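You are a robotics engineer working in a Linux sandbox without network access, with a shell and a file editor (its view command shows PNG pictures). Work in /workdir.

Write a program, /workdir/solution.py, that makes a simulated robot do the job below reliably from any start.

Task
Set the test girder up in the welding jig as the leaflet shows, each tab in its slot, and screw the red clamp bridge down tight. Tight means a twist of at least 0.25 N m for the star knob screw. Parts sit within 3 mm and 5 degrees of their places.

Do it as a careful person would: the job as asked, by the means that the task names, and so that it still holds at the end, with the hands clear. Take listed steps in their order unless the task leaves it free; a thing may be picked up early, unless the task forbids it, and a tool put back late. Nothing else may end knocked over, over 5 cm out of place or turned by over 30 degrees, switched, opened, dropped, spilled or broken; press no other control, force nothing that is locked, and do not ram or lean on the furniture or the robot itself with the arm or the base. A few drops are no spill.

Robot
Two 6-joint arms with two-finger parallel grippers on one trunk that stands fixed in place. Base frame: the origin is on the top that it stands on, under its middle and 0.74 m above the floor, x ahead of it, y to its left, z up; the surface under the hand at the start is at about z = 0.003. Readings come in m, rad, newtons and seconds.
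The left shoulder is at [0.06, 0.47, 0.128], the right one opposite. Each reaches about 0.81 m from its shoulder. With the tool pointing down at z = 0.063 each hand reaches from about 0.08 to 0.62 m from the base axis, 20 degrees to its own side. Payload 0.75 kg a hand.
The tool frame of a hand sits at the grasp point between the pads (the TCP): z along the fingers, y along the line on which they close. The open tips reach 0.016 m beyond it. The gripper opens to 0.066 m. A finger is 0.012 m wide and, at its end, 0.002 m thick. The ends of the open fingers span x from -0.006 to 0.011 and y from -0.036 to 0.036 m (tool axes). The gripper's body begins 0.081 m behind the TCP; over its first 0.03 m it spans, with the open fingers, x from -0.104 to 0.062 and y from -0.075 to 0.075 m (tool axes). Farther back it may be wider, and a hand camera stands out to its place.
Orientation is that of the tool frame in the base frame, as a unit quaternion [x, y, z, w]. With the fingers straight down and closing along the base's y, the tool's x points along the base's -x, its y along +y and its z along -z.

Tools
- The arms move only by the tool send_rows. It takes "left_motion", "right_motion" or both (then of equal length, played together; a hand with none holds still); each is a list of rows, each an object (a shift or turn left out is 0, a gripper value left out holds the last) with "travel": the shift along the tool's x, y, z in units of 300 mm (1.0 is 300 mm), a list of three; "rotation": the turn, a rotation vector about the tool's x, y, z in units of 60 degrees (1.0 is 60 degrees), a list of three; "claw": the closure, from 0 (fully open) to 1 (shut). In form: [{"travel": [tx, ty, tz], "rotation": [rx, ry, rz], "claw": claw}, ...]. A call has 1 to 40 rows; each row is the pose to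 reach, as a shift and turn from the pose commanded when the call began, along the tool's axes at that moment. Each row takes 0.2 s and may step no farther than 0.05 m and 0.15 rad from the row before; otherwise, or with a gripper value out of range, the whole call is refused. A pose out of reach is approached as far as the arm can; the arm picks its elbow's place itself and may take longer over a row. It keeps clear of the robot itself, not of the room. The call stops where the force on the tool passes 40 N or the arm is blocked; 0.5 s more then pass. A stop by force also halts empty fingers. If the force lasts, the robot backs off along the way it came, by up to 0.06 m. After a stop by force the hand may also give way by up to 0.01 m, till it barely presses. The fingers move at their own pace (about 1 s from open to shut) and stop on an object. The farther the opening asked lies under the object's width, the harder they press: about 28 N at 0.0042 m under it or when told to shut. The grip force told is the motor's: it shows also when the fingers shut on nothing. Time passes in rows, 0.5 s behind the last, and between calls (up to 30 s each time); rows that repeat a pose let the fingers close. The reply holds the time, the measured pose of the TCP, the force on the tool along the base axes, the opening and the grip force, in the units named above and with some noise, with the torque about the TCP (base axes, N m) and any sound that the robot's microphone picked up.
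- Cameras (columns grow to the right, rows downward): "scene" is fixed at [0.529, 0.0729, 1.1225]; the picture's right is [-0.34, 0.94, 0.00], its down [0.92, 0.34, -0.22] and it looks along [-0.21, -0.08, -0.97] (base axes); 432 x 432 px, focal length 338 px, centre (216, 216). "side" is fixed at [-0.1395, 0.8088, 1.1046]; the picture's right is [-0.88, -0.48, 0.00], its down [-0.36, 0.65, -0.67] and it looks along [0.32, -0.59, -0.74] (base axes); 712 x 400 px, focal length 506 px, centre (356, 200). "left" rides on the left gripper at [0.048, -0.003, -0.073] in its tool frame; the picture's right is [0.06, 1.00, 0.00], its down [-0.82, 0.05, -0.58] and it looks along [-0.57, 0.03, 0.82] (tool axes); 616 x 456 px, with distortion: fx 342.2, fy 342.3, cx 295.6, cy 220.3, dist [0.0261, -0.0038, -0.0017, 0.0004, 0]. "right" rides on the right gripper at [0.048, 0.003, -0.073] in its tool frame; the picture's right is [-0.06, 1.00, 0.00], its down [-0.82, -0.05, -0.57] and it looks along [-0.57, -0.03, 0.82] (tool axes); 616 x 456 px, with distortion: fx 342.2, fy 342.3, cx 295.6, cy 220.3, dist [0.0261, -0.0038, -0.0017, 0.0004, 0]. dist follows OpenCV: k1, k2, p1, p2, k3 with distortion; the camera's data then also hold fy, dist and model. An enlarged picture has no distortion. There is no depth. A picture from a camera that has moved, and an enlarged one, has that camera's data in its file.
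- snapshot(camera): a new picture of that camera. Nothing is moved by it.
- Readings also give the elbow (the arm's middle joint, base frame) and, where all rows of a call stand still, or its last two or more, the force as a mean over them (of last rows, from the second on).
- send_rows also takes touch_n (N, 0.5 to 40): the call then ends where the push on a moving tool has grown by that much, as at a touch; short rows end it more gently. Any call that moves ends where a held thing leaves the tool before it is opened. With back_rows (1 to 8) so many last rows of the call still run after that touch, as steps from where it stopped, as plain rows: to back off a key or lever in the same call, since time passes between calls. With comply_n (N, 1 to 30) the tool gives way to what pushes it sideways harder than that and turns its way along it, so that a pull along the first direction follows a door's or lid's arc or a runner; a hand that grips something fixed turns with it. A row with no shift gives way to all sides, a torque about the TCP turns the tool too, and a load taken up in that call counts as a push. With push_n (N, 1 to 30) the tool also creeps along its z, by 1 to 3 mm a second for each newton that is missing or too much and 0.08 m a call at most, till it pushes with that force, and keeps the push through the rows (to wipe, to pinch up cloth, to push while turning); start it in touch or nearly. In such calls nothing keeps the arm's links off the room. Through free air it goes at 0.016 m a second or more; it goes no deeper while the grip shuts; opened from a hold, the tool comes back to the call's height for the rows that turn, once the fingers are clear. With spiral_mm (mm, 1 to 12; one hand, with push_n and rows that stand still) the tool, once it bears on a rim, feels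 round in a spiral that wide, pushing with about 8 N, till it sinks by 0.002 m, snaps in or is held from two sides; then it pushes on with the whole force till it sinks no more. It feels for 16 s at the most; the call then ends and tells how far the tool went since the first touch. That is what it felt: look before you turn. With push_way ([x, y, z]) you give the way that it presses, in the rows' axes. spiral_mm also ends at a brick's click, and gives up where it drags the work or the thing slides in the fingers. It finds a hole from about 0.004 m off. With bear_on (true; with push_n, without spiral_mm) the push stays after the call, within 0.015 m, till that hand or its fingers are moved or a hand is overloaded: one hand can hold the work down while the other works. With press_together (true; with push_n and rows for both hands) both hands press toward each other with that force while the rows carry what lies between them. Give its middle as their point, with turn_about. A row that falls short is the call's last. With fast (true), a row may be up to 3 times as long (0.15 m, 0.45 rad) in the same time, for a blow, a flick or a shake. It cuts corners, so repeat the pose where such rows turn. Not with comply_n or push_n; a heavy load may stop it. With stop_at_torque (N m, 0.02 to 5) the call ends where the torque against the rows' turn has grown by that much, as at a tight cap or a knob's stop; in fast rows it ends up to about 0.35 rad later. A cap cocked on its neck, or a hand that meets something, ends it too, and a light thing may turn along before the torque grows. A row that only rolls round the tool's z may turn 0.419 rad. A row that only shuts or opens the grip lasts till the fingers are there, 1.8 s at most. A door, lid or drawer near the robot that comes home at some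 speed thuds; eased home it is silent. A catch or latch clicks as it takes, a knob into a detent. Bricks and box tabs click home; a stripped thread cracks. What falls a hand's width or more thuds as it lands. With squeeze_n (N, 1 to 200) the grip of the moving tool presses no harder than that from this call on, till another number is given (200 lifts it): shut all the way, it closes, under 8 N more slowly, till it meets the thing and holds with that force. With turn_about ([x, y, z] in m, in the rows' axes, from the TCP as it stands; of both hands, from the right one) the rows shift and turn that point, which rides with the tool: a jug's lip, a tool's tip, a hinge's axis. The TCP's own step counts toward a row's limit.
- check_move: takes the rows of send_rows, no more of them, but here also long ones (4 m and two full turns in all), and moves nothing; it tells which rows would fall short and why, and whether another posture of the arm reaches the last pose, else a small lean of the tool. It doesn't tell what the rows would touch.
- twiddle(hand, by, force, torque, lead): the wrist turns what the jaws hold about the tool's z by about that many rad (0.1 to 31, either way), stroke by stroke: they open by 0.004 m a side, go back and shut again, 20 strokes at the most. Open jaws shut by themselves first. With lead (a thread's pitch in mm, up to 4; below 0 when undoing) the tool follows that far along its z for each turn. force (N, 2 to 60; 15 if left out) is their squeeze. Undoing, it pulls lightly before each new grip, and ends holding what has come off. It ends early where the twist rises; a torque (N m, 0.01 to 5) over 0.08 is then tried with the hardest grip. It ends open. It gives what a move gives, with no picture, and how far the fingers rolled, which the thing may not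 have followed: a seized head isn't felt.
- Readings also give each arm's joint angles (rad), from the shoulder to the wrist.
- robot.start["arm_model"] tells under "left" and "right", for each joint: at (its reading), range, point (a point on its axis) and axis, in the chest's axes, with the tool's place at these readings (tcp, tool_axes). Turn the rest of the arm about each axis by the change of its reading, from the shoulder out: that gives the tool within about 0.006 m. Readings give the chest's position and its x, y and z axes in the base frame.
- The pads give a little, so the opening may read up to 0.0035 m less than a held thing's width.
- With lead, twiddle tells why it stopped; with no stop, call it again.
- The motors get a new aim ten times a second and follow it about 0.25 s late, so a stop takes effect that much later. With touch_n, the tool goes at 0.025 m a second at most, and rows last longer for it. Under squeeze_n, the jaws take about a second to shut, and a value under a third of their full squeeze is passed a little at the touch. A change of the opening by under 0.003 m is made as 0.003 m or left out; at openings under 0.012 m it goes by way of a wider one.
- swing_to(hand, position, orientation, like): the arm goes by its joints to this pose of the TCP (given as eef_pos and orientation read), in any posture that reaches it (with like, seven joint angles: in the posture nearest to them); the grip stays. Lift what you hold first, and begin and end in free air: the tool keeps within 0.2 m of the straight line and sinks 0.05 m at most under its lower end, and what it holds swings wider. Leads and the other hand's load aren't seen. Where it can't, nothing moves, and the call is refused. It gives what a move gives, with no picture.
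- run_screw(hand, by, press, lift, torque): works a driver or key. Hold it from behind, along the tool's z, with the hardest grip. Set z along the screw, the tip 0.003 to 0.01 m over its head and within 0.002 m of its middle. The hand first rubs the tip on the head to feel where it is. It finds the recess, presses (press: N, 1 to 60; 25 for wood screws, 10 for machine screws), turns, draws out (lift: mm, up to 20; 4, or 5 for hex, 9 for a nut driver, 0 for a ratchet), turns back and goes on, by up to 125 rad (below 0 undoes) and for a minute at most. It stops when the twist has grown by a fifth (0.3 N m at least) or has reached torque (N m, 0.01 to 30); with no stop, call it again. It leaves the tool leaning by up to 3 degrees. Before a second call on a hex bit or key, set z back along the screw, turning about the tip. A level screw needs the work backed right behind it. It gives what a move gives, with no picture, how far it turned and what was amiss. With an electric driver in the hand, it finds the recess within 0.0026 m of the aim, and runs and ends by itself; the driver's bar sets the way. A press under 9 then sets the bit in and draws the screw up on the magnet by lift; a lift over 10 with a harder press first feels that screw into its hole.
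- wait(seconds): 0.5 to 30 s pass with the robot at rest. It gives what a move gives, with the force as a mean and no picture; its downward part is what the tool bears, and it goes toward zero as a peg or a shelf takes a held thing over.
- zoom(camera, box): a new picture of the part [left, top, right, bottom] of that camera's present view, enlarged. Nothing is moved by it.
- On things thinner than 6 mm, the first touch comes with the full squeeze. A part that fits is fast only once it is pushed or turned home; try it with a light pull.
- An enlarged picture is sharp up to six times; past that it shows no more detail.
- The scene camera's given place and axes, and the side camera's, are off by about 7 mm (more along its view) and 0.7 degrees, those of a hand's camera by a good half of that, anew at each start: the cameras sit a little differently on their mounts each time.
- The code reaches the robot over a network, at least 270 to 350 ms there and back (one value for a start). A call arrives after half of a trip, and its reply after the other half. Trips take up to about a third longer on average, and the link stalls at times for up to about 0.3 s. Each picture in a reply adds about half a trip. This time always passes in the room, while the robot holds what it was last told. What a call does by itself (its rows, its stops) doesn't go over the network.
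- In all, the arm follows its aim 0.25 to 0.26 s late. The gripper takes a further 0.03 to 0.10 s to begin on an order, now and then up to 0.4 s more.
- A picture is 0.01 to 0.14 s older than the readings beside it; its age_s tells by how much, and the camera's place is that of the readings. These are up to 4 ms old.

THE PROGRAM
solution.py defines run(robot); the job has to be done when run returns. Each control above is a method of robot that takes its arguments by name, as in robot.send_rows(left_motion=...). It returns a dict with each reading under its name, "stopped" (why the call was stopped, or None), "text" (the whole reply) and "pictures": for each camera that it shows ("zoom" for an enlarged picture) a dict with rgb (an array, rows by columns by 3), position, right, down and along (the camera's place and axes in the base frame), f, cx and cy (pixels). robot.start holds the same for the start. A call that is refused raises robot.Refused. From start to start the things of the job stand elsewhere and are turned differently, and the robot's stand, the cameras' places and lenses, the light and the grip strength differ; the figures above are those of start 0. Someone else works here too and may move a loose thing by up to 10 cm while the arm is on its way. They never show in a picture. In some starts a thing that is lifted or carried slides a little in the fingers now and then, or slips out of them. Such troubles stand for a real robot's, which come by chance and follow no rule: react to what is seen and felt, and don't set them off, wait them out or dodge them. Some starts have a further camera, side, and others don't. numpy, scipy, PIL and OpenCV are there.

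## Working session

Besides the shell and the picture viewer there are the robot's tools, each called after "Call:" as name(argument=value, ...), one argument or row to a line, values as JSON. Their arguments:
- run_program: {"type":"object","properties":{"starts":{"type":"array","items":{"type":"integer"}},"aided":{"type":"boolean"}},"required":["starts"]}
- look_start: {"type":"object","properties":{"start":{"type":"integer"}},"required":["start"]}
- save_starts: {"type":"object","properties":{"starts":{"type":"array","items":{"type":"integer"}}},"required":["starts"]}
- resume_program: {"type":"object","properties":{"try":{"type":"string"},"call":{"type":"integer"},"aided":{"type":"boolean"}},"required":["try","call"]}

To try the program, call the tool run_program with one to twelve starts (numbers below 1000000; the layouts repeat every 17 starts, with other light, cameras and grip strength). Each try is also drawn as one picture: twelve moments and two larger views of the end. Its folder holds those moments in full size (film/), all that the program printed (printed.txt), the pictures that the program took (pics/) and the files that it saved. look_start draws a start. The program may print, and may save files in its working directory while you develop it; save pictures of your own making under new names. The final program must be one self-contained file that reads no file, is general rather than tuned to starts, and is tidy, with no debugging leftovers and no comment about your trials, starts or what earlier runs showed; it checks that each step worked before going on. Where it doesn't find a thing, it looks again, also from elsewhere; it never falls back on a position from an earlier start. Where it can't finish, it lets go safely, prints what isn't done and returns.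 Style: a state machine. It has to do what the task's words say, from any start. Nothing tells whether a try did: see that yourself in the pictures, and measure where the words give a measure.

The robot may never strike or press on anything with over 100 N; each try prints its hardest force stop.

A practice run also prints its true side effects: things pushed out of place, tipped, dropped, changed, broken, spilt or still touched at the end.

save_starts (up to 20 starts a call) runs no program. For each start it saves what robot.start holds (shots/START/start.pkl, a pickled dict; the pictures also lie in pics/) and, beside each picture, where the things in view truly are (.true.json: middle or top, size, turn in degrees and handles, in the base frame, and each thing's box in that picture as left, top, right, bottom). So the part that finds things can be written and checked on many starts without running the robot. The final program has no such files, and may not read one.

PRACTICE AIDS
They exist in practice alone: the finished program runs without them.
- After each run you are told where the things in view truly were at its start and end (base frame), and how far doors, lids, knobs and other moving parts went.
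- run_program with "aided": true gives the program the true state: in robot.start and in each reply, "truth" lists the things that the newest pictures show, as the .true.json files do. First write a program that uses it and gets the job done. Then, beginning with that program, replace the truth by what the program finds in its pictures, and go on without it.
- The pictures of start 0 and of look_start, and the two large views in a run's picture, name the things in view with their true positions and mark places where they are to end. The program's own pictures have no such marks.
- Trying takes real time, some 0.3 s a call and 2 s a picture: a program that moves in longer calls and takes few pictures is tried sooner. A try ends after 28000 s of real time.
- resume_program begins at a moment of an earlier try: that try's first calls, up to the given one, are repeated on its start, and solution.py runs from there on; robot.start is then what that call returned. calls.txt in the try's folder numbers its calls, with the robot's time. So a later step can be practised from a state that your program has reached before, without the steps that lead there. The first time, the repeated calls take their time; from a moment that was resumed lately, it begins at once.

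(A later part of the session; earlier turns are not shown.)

View /tmp/s.png

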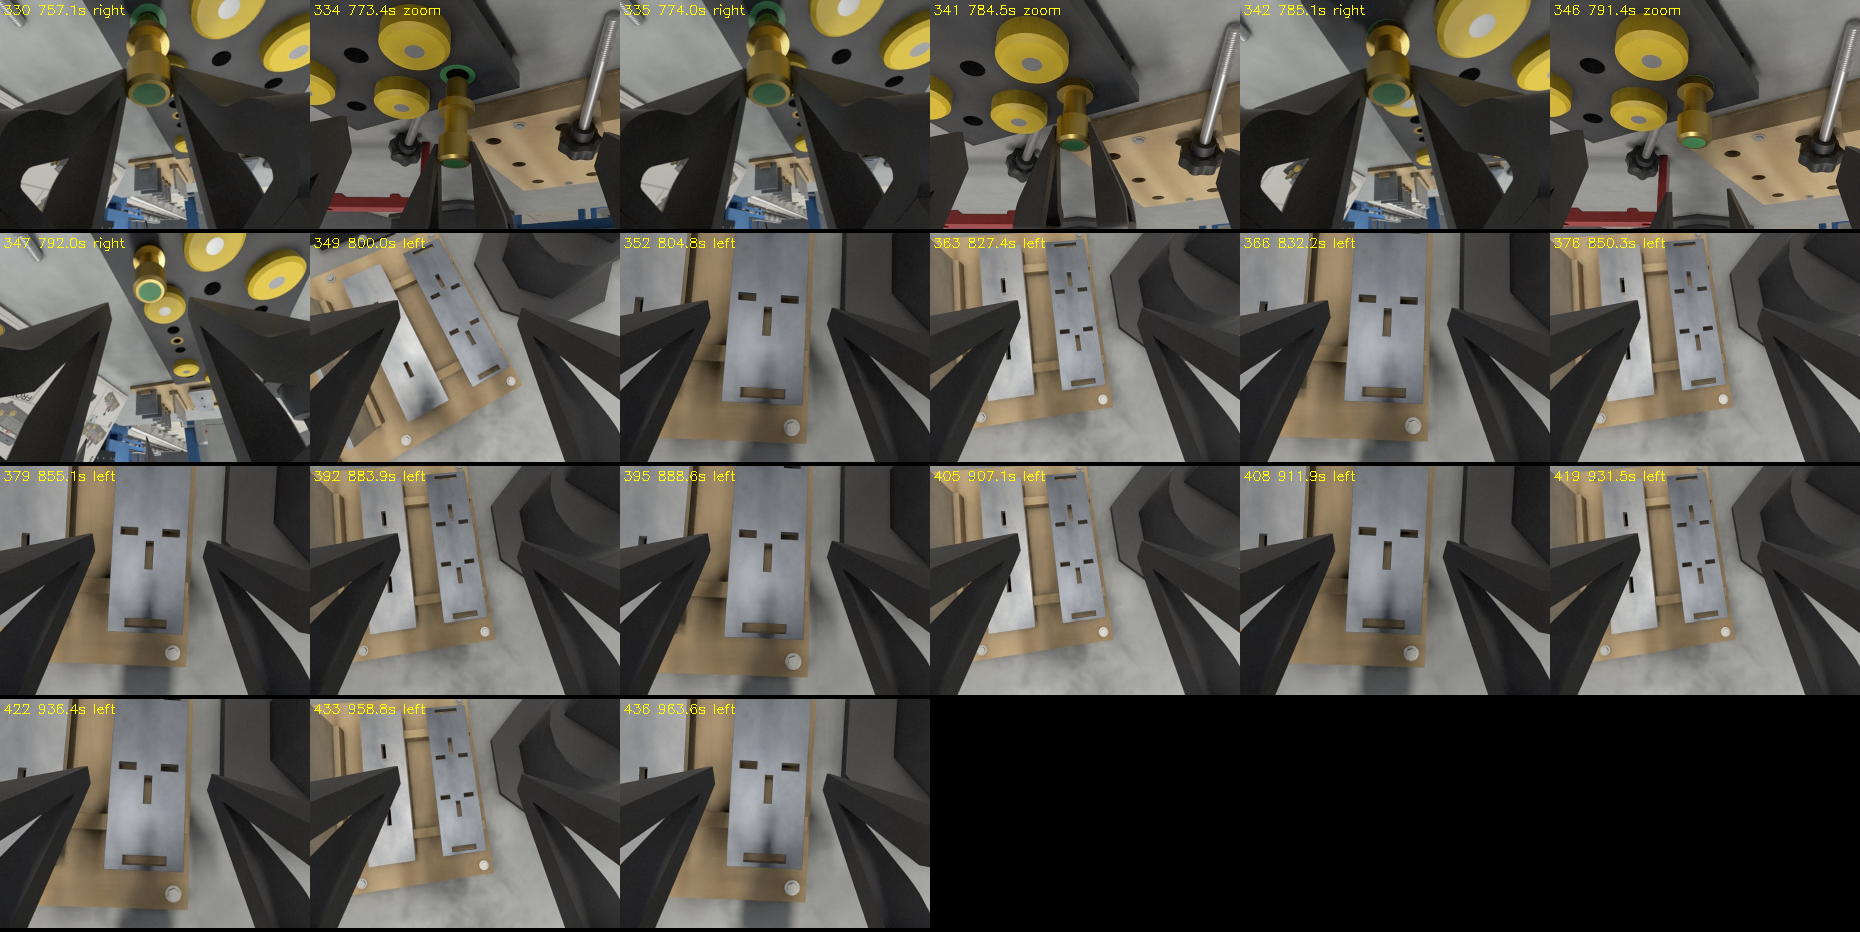

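```bash
cd /workdir && cat src/g_plan.py; grep -n "GUARD" src/*.py
```

```text
from f_world import *  # dev

# ---------------------------------------------------------------- ways through the air

LEVERS = np.array([0.7, 0.7, 0.5, 0.25, 0.3, 0.15])
CRUISE = 70 * MM


def clearance(arm, q, obstacles, most, width=None):
    """How far an arm with what it holds is from the obstacles and from itself, up to `most`."""
    *hand, forearm, upper = arm.bodies(q, width)
    hand += [Body(arm.load.shape, hand[-1].pose @ arm.hold)] if arm.load else []
    most = room([forearm, upper], [body for body in obstacles if body is not arm.foot], most)
    return room(hand, obstacles + [upper], most)


def route(arm, goal, obstacles, keep):
    """Joint waypoints to the goal that stay `keep` from the obstacles, less near both ends; None if none is found."""
    def height(q):
        tool = arm.tool(q)
        return min(tool[2, 3] - 16 * MM, Body(arm.load.shape, tool @ arm.hold).bottom if arm.load else 1)

    ends = np.array([(clearance(arm, q, obstacles, keep), height(q)) for q in (arm.q, goal)])
    if ends[1, 0] < 2 * MM:
        return None

    def spare(q):
        away = np.linalg.norm((q - np.array([arm.q, goal])) * LEVERS, axis=1)
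        needed, floor = np.minimum((ends - 3 * MM + 0.15 * away[:, None]).min(0), (keep, CRUISE))
        return min(clearance(arm, q, obstacles, needed + 50 * MM) - needed, height(q) - floor)

    def free(a, b):
        share, length = 0.0, np.abs(b - a) @ LEVERS + 1e-9
        while share < 1:
            left = spare(a + (b - a) * share)
            if left < 0:
                return False
            share += (left + 8 * MM) / length
        return True

    def raised(q, by):
        return q - np.array([0, by, 0, 0, -by * (q[4] < 1.5), 0])

    rng, known = np.random.default_rng(0), {}
    nodes = [arm.q, goal]
    fresh = [raised(q, by) for q in (arm.q, goal, (arm.q + goal) / 2) for by in (0.12, 0.3, 0.55)]
    fresh += [arm.solve(arm.tool(q) @ pose(-Z * back)) for q in (arm.q, goal) for back in (0.05, 0.12)]
    for _ in range(4):
        nodes += [q for q in fresh if q is not None and arm.margin(q) > 0.03 and spare(q) > 0]
        scaled = np.array(nodes) * LEVERS
        lengths = np.linalg.norm(scaled[:, None] - scaled, axis=2) + 0.04
        for _ in range(60):
            for (i, j), is_free in known.items():
                lengths[i, j] = lengths[j, i] = lengths[i, j] * is_free
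            before = dijkstra(lengths, indices=1, return_predecessors=True)[1]
            if before[0] < 0:
                break
            path = [0]
            while path[-1] != 1:
                path.append(before[path[-1]])
            for leg in zip(path, path[1:]):
                if leg not in known:
                    known[leg] = free(nodes[leg[0]], nodes[leg[1]])
                if not known[leg]:
                    break
            else:
                return [nodes[i] for i in path[1:]]
        fresh = [raised(arm.q + (goal - arm.q) * rng.random(), 0.6 * rng.random()) + rng.normal(size=6) * 0.3
                 for _ in range(20)]
    return None


# ---------------------------------------------------------------- places to look from

def outlooks(arm, target, distances, elevations, rolls=(0, 180)):
    """Joint readings at which the hand's camera has the target between and beyond the fingers."""
    out = []
    for distance, elevation, azimuth, roll in itertools.product(distances, elevations, range(0, 360, 20), rolls):
        turn = rot(Z * azimuth * DEG) @ rot(Y * (90 + elevation) * DEG)
        eye = target - turn[:, 2] * distance
        turn = turn @ rot(Z * roll * DEG) @ rot(Y * 24 * DEG)
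        q = arm.solve(pose(eye - turn @ arm.eye[:3, 3], turn), 0.12, False)
        if q is not None and abs(q[3]) < 2:
            out.append(q)
    return out


def vantage(arm, options, merit, subject, obstacles, keep, hiders=None):
    """Of the options with room for the arm, the best by its merit times the share of the subject in sight."""
    best, lens = (0, None), arm.lens
    for bound, q in sorted(((merit(q), q) for q in options), key=lambda entry: -entry[0]):
        if bound <= best[0]:
            break
        if clearance(arm, q, obstacles, keep, OPEN) >= keep:
            lens.pose = arm.camera(q)
            lens.blind = arm.fingers(lens.pose @ inv(arm.eye), OPEN)
            points = edge_rows(lens, [subject])[:, :3]
            points = points[::len(points) // 60 + 1]
            share = lens.sees(points, obstacles if hiders is None else hiders).mean()
            best = max(best, (bound * min(1.0, share / 0.75) ** 2, q), key=lambda entry: entry[0])
    return best[1]


# ---------------------------------------------------------------- picking and placing

# The bridge and fallen plates may be taken a little askew if need be; they come square as the fingers close.
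SKEWS = [nudged(np.eye(4), np.r_[0, 0, 0, X * skew * DEG], PINCH / 2) for skew in (0, -7, 7, -13, 13)]


class Stance:
    """One arm at a part with one grip: how wide it opens, how far it backs off and how far it lifts."""

    def __init__(self, arm, grip, local, at, q, cost):
        self.arm, self.grip, self.local, self.at, self.tool, self.q = arm, grip, local, at, at @ local, q
        stretch, upward_gaze = max(0.0, 1.25 - q[2]), max(0.0, self.tool[2, :3] @ arm.eye[:3, 2] + 0.55)
        self.cost = (cost + grip.cost / 2 + 0.05 / arm.margin(q) + 0.2 * q[3] ** 2 + 0.03 * q[5] ** 2
                     + 10 * stretch ** 2 + 3 * upward_gaze)
        self.opening = self.back = self.rise = None

    def vet(self, body, obstacles, slack):
        """Work out the ways in and out; returns what tight room adds to the cost, or None where there is none."""
        arm, tool, width = self.arm, self.tool, self.grip.width
        if room(arm.fingers(tool, width), obstacles, 0) < -slack or not self.arm_fits(tool, obstacles + [body]):
            return None
        for play in np.array([9, 6, 4, 2.5]) * MM:
            self.opening = min(OPEN, width + 2 * play)
            self.back = not arm.guarded(self.q, self.opening) and self.way_out(body, obstacles, slack, play / 3)
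            if self.back:
                break
        else:
            return None
        for self.rise in np.arange(20, 150, 10) * MM:
            lifted = shifted(tool, Z * self.rise)
            fingers = arm.fingers(lifted, width)
            if room(fingers, obstacles, 2 * MM) < 2 * MM - slack or not self.arm_fits(lifted, obstacles):
                return None
            if room(fingers + [Body(body.shape, shifted(body.pose, Z * self.rise))], obstacles, 13 * MM) > 12 * MM:
                return (9 * MM / play - 1) * 0.6
        return None

    def arm_fits(self, tool, obstacles):
        q = self.arm.solve(tool, min(0.04, self.arm.margin(self.q) / 2), False)
        if q is None or np.abs(q - self.q).max() > 1 or self.arm.guarded(q, self.grip.width):
            return False
        palm, *limbs = self.arm.links(q)[1]
        return (room([palm], obstacles + limbs[1:], 8 * MM) >= 8 * MM
                and room(limbs, [body for body in obstacles if body is not self.arm.foot], 12 * MM) >= 12 * MM)

    def way_out(self, body, obstacles, slack, needed):
        """How far the open hand backs off till it is well clear, or None."""
        for back in np.array([0, 8, 18, 30, 45, 60, 80, 100]) * MM:
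            tool = self.tool @ pose(-Z * back)
            free = room(self.arm.fingers(shifted(tool, Z * (3 * MM + slack)), self.opening), obstacles, 16 * MM)
            own = room(self.arm.fingers(tool, self.opening), [body], 16 * MM) if back else 0
            if free < needed or own < 0 or (back > 40 * MM and not self.arm_fits(tool, obstacles + [body])):
                return None
            if back > 40 * MM and min(free, own) > 15 * MM:
                return back
        return None


class Site:
    """A pose of a part, with the stances for it; they are vetted only when they are asked for.

    Stances are chosen with room to spare, which a `lenient` site does not ask for.
    """

    def __init__(self, kind, at, holds, obstacles, seat, lenient):
        self.body, self.obstacles, self.seat = Body(kind.shape, at), obstacles, seat
        self.slack, margin = (4 * MM, 0.025) if lenient else (0.3 * MM, 0.06)
        self.options, self.vetted = {}, {}
        skews = SKEWS if not seat and (kind is BRIDGE or (kind in UPRIGHT_PLATES and at[2, 2] < 0.95)) else SKEWS[:1]
        for arm, grip in holds:
            stances = []
            for twin, skew in itertools.product(kind.twins, skews):
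                local = twin @ grip.tool @ skew
                tool = at @ local
                q = arm.solve(tool, margin, False) if tool[2, 2] < 0.1 + 0.1 * lenient else None
                if q is not None:
                    stances.append(Stance(arm, grip, local, at, q, 14 * abs(skew[1, 2])))
            if stances:
                self.options[arm, grip] = sorted(stances, key=lambda stance: stance.cost)

    def stance(self, hold):
        if hold not in self.vetted:
            best = None
            for stance in self.options.get(hold, ()):
                if best and stance.cost >= best.cost:
                    break
                extra = stance.vet(self.body, self.obstacles, self.slack)
                if extra is not None:
                    stance.cost += extra
                    best = stance if not best or stance.cost < best.cost else best
            self.vetted[hold] = best
        return self.vetted[hold]

    @property
    def usable(self):
        return any(map(self.stance, self.options))

    def shortlist(self, arm):
        """A few of an arm's best stances, with grips that differ in their width or their lean."""
        best = {}
        for hold in sorted(self.options, key=lambda hold: self.options[hold][0].cost):
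            sort = hold[1].width, round(hold[1].tool[2, 2], 2)
            if hold[0] is arm and len(best) < 9 and sort not in best and self.stance(hold):
                best[sort] = self.stance(hold)
        return list(best.values())


class Move:
    """One carrying of a part to a seat; `cost` includes the moves that have to follow.

    It has no stance to `place` the part as long as that has yet to be handed over. For a screw that is through
    the bridge, `entry` has the joint readings with which it came through.
    """

    def __init__(self, part, pick, place, seat, cost):
        self.part, self.pick, self.place, self.seat, self.cost = part, pick, place, seat, cost
        self.entry = None


def cheapest_move(part, start, end, limit=math.inf):
    """The cheapest move between two sites, or None where there is none under the limit."""
    best = None
    bounds = {hold: start.options[hold][0].cost + end.options[hold][0].cost + part.failures.count(hold)
              for hold in start.options if hold in end.options}
    for hold in sorted(bounds, key=bounds.get):
        if bounds[hold] >= limit:
            break
        if end.stance(hold) and start.stance(hold):
            cost = start.stance(hold).cost + end.stance(hold).cost + part.failures.count(hold)
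            if cost < limit:
                best, limit = Move(part, start.stance(hold), end.stance(hold), end.seat, cost), cost
    return best


# ---------------------------------------------------------------- from hand to hand

HANDOVER, HANDOVER_BACK = 6, 70 * MM


def handover_opening(grip):
    return min(OPEN, grip.width + 13 * MM)


def finger_gap(*grips):
    """How near two hands' fingers at one part come while either opens and backs off; 0 if a palm is in the way."""
    least, backs = 9 * MM, np.array([0, 0.2, 0.4, 0.7, 1]) * HANDOVER_BACK
    for back, (still, moving) in itertools.product(backs, (grips, grips[::-1])):
        tools = shifted(still.tool, Z), shifted(moving.tool, Z) @ pose(-Z * back)
        fingers = Arm.fingers(tools[0], still.width), Arm.fingers(tools[1], handover_opening(moving))
        least = room(*fingers, least)
        palms = [Body(PALM, tool) for tool in tools]
        if least < 3 * MM or room(palms[:1], palms[1:] + fingers[1], 12 * MM) < 12 * MM:
            return 0.0
    return least


@functools.cache
def beside(kind, giver, taker):
    """The cost and the tool's pose on the part with which a second grip best joins the first one, or None."""
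    best = (math.inf, None)
    tools = [twin @ taker.tool for twin in kind.twins]
    spreads = np.array([angle(giver.tool[:3, 2], tool[:3, 2]) for tool in tools]) / DEG
    costs = ((spreads - 115) / 60) ** 2
    for i in np.argsort(costs):
        least = spreads[i] > 60 and costs[i] < best[0] - 0.2 and finger_gap(giver, Grip(tools[i], taker.width, 0))
        if least:
            best = min(best, (costs[i] + (9 * MM / least - 1), tools[i]), key=lambda entry: entry[0])
    return None if best[1] is None else best


class Handover:
    """The grip with which the other hand takes a part, and its stance at the seat unless it hands the part back."""

    def __init__(self, cost, grip, local, place):
        self.cost, self.grip, self.local, self.place = cost, grip, local, place


def cheapest_handover(part, arm, grip, places, limit=math.inf):
    """The first of one or two hand-overs that lead from an arm's grip to one of some stances, or None."""
    best = None
    square = [middle for middle in part.kind.grips if np.abs(middle.tool[:3, 2]).max() > 0.999]
    for place in sorted(places, key=lambda place: place.cost + HANDOVER * (place.arm is arm)):
        for grips in [[middle, place.grip] for middle in square] if place.arm is arm else [[place.grip]]:
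            cost = place.cost + sum(HANDOVER + each.cost / 2 for each in grips)
            cost += sum(failed is grips[0] for _, failed in part.failures)
            for giver, taker in zip([grip] + grips, grips):
                cost += (cost < limit and beside(part.kind, giver, taker) or [math.inf])[0]
            if cost < limit:
                local = beside(part.kind, grip, grips[0])[1]
                best, limit = Handover(cost, grips[0], local, None if place.arm is arm else place), cost
    return best


# ---------------------------------------------------------------- pushing

SHOVE_RISE, SHUT = 50 * MM, Grip(np.eye(4), 0, 0)


def stance_behind(part, shift, arms, obstacles):
    """The cheapest stance of shut fingers from which they can push a part along by a shift, or None."""
    way, stances = unit(shift), []
    for side, lean, height in itertools.product((1, -1), (0, -25, 25), (2, 6, 12)):
        turn = axes_from(side * way, -Z) @ tipped(Y, lean)
        tips = np.r_[part.middle[:2], part.bottom + (height + abs(lean) / 12) * MM]
        tool = first = pose(tips - turn @ FINGERTIPS, turn)
        while min(finger.distance(part, 3 * MM) for finger in Arm.fingers(tool, 0)) < 2 * MM:
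            tool = shifted(tool, -way * 2 * MM)
        steps = Z * SHOVE_RISE, Z * 15 * MM, 0, shift / 2, shift, shift + Z * SHOVE_RISE
        path = [shifted(tool, step) for step in steps]
        if tool is not first and all(room(Arm.fingers(at, 0), obstacles, 1 * MM) > 0.5 * MM for at in path):
            joints = {arm: arm.solve(tool) for arm in arms}
            stances += [(Stance(arm, SHUT, np.eye(4), tool, q, height / 10 + abs(lean) / 20), path)
                        for arm, q in joints.items() if q is not None]
    stances.sort(key=lambda entry: entry[0].cost)
    return next((stance for stance, path in stances if all(stance.arm_fits(at, obstacles) for at in path)), None)


# ---------------------------------------------------------------- the next move

class Planner:
    """Chooses the next move: straight to a seat, by way of a berth or the other hand, or to clear the way."""

    RELAY = 4

    def __init__(self, world, arms):
        self.world, self.arms = world, arms

    def site(self, part, seat=None, without=(), holds=None, lenient=False):
        """Where a part lies, or a seat for it; it has no stances while a loose thing is in the part's own way."""
        at, obstacles = seat.pose if seat else part.pose, self.world.bodies(part, *without)
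        loose = [other for other in self.world.parts if not other.seat and other in obstacles]
        passage = [Body(part.shape, shifted(at, Z * height * MM)) for height in (0 if seat else 8, 16, 30)]
        if any(body.distance(other, 0) < (0 if seat else -2.5 * MM) for body in passage for other in loose):
            holds = []
        elif holds is None:
            arms = [arm for arm in self.arms if norm(at[:3, 3] - arm.chain.shoulder) < 0.85]
            holds = list(itertools.product(arms, part.kind.grips))
        return Site(part.kind, at, holds, obstacles, seat, lenient)

    def again(self, part, seat):
        start, end = self.site(part), self.site(part, seat)
        move = cheapest_move(part, start, end)
        return self.handed(part, start, end, move.cost if move else math.inf) or move

    def direct(self, parts, seats, without=()):
        best, ends = None, {}
        for part in parts:
            start = self.site(part, None, without)
            for seat in seats:
                near = norm(part.place - seat.pose[:3, 3]) < 0.15
                if near or seat not in ends:
                    end = self.site(part, seat, without)
                    ends.update({} if near else {seat: end})
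                best = cheapest_move(part, start, end if near else ends[seat], best.cost if best else math.inf) or best
        return best

    def handed(self, part, start, end, limit):
        """The cheapest move between two sites in which the part changes hands, or None."""
        best = None
        if limit > HANDOVER + 2:
            places = [place for arm in self.arms for place in end.shortlist(arm)]
            picks = [pick for arm in self.arms for pick in start.shortlist(arm)]
            for pick in sorted(picks, key=lambda pick: pick.cost):
                cost = pick.cost + part.failures.count((pick.arm, pick.grip))
                onward = cheapest_handover(part, pick.arm, pick.grip, places, limit - cost)
                if onward:
                    limit = cost + onward.cost
                    best = Move(part, pick, None, end.seat, limit)
        return best

    def relayed(self, part, start, end, limit, without):
        """The first of two moves that bring a part from one site to another by way of a berth, or None."""
        best = None
        for berth in self.world.berths(part, end.body.place):
            if berth.cost + self.RELAY + 1 > limit:
                break
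            site = self.site(part, berth, without)
            spare = limit - berth.cost - self.RELAY
            last = cheapest_move(part, site, end, spare)
            first = last and cheapest_move(part, start, site, spare - last.cost)
            if first:
                first.cost += last.cost + berth.cost + self.RELAY
                best, limit = first, first.cost
        return best

    def toward(self, parts, seats, without=()):
        """The cheapest first move of one of the parts toward one of the seats."""
        best = self.direct(parts, seats, without)
        if best and best.cost < self.RELAY + 2:
            return best
        pairs = sorted(itertools.product(parts, seats), key=lambda pair: norm(pair[0].place - pair[1].pose[:3, 3]))
        for part, seat in pairs:
            start, end = self.site(part, None, without), self.site(part, seat, without)
            if start.usable and end.usable:
                best = self.handed(part, start, end, best.cost if best else math.inf) or best
                best = self.relayed(part, start, end, best.cost if best else math.inf, without) or best
                if best:
                    break
        return best

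    def aside(self, part, holds=None):
        """The cheapest move of a part to a berth off the jig."""
        start, best = self.site(part, holds=holds), None
        for berth in self.world.berths(part, part.place):
            if berth.on is not self.world.jig and (not best or berth.cost < best.cost):
                move = cheapest_move(part, start, self.site(part, berth, holds=holds))
                if move:
                    move.cost += berth.cost
                    best = move if not best or move.cost < best.cost else best
        return best

    def held(self, arm, grip, seats):
        """The cheapest move of what an arm holds, as it now lies in the fingers, to one of the seats."""
        hold, best = (arm, Grip(inv(arm.hold), grip.width, 0)), None
        for seat in seats:
            if not best or seat.cost < best[0]:
                place = self.site(arm.load, seat, holds=[hold], lenient=True).stance(hold)
                if place and (not best or seat.cost + place.cost < best[0]):
                    best = (seat.cost + place.cost, place, seat)
        return best and best[1:]

    def meeting(self, giver, taker, grip, handover):
        """The stances of the giver and the taker for a hand-over in free air, or None."""
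        part, jig, obstacles = giver.load, self.world.jig, self.world.bodies(giver.load)
        hands = {giver: (grip, inv(giver.hold)), taker: (handover.grip, handover.local)}
        left, right = (hands[arm][1][:3, 2] for arm in self.arms)
        frame = axes_from(right - left, left + right + 1e-3 * handover.local[:3, 0])
        places = []
        for tilt, pitch, *place in itertools.product((0, -20, 20), (180, 150, 120), (0.16, 0.24, 0.32, 0.4),
                                                     (-0.2, -0.1, 0, 0.1, 0.2), (0.15, 0.21, 0.28)):
            turn = tipped(X, tilt) @ tipped(Y, pitch) @ frame.T
            beyond = jig.shape.distance(apply(inv(jig.pose), [(*place[:2], 0.015)]), 0.1)
            places.append((pose(place - turn @ part.kind.spot, turn), 5 * place[2] - 15 * beyond))
        options = []
        for at, cost in places:
            joints = [arm.solve(at @ local, 0.1) for arm, (_, local) in hands.items()]
            if all(q is not None for q in joints):
                pair = [Stance(arm, *hands[arm], at, q, cost) for arm, q in zip(hands, joints)]
                options.append((pair[0].cost + pair[1].cost - cost, pair))

        def fits(stance, other):
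            arm, there = stance.arm, other.arm.bodies(other.q)
            stance.opening, stance.back = handover_opening(stance.grip), HANDOVER_BACK
            backed = arm.solve(stance.tool @ pose(-Z * stance.back))
            return backed is not None and np.abs(backed - stance.q).max() < 0.8 and all(
                min(clearance(arm, q, obstacles, 30 * MM), room(arm.bodies(q)[3:], there, 30 * MM)) == 30 * MM
                for q in (stance.q, backed))

        options.sort(key=lambda option: option[0])
        return next((pair for _, pair in options if fits(*pair) and fits(*pair[::-1])), None)

    def next_move(self, seats):
        loose = [part for part in self.world.parts if not part.seat]
        parts = [part for part in loose if part.kind is seats[0].kind]
        alike = [part for part in self.world.parts if part.seat and part.kind is seats[0].kind]
        move = self.toward(parts, seats)
        if move:
            return move
        wanted = parts + [Body(seat.kind.shape, shifted(seat.pose, Z * 30 * MM)) for seat in seats]
        gaps = {other: min(other.distance(body, 0.1) for body in wanted + [self.world.jig] if body is not other)
                for other in loose}
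        for other in sorted(gaps, key=gaps.get)[:4]:
            if gaps[other] < 0.1 and self.toward([part for part in parts if part is not other], seats, [other]):
                move = self.aside(other)
                if move:
                    return move
        return self.direct([part for part in alike if self.toward(parts, [part.seat], [part])], seats)

    def next_shove(self, seats):
        """A part that holds the job up, a stance behind it and the shift by which it is best pushed; or None."""
        wanted = [Body(seat.kind.shape, seat.pose) for seat in seats]
        parts = [part for part in self.world.parts if not part.seat and (
            part.kind is seats[0].kind or min(part.distance(body, 0.03) for body in wanted) < 0.03)]
        for part in sorted(parts, key=lambda part: self.site(part).usable):
            obstacles, options = self.world.bodies(part), []
            for turn in range(0, 360, 20):
                shifts = list(itertools.takewhile(
                    lambda shift: room([Body(part.shape, shifted(part.pose, shift + Z * 4 * MM))], obstacles, 0) >= 0,
                    [tipped(Z, turn) @ X * length * MM for length in (7, 15, 25, 35, 50)]))
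                stance = len(shifts) > 1 and stance_behind(part, shifts[-1], self.arms, obstacles)
                if stance:
                    there = self.site(part, Seat(part.kind, None, shifted(part.pose, shifts[-1])))
                    options.append((stance.cost - len(shifts) - 10 * there.usable, stance, shifts[-1]))
            if options:
                return part, *min(options, key=lambda option: option[0])[1:]
        return None
src/c_models.py:121:GUARD_RADIUS, GUARD_HEIGHT = 118 * MM, 90 * MM
src/e_arm.py:182:        return (np.linalg.norm((points - self.footing)[points[:, 2] < GUARD_HEIGHT, :2], axis=1) < GUARD_RADIUS).any()
```

```bash
cd /workdir; ls; ls runs | tail -20; wc -l src/*.py
```

```text
built_033.py
built_036.py
built_040.py
dev
pics
runs
shots
solution.py
src
src_v1
src_v10
src_v11
src_v12
src_v13
src_v14
src_v2
src_v3
src_v4
src_v5
src_v6
src_v7
src_v8
src_v9
start0
034_start134
034_start136
035_start35
035_start39
035_start41
035_start42
036_start300
036_start301
036_start302
036_start303
038_start300
039_start300
040_start304
040_start305
040_start306
040_start307
040_start308
040_start309
040_start310
040_start311
   168 src/a_geom.py
   205 src/b_shape.py
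   319 src/c_models.py
   600 src/d_vision.py
   381 src/e_arm.py
   411 src/f_world.py
   489 src/g_plan.py
   253 src/h_crew.py
   547 src/i_job.py
  3373 total
```

```bash
cd /workdir; cat runs/040_start311/printed.txt | head -80; echo; cat runs/040_start305/printed.txt | head -60
```

```text
Trouble: the star knob screw is not where it should be in the fingers
Trouble: there is no free way for the right arm
Trouble: a pose is out of the right arm's reach
Trouble: a pose is out of the right arm's reach
Trouble: there is no free way for the right arm
Trouble: there is no free way for the right arm
Trouble: there is no free way for the right arm
Trouble: there is no free way for the right arm
Trouble: there is no free way for the right arm
Trouble: there is no free way for the right arm
Trouble: there is no free way for the right arm
Trouble: there is no free way for the right arm
Trouble: there is no free way for the right arm
Not done: 1 x star knob screw not set; 2 x star knob screw not tight

Trouble: the right arm stopped: stopped in row 5 (right hand): the held thing left the tool; the commanded pose is now the measured one
Trouble: the stop disc is no longer where it was
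Trouble: the left arm stopped: out of reach
Trouble: the left arm stopped: out of reach
Trouble: the left arm stopped: out of reach
Trouble: the left arm stopped: out of reach
Trouble: the left arm stopped: out of reach
Trouble: the left arm stopped: out of reach
Trouble: the left arm stopped: out of reach
Trouble: the left arm stopped: out of reach
Trouble: the left arm stopped: out of reach
Trouble: the left arm stopped: out of reach
Trouble: the left arm stopped: out of reach
Trouble: the left arm stopped: out of reach
Not done: 1 x bottom flange not set; 1 x web not set; 4 x stiffener not set; 2 x end plate not set; 1 x top flange not set; 1 x clamp bridge not set; 2 x star knob screw not set; 2 x star knob screw not tight
```

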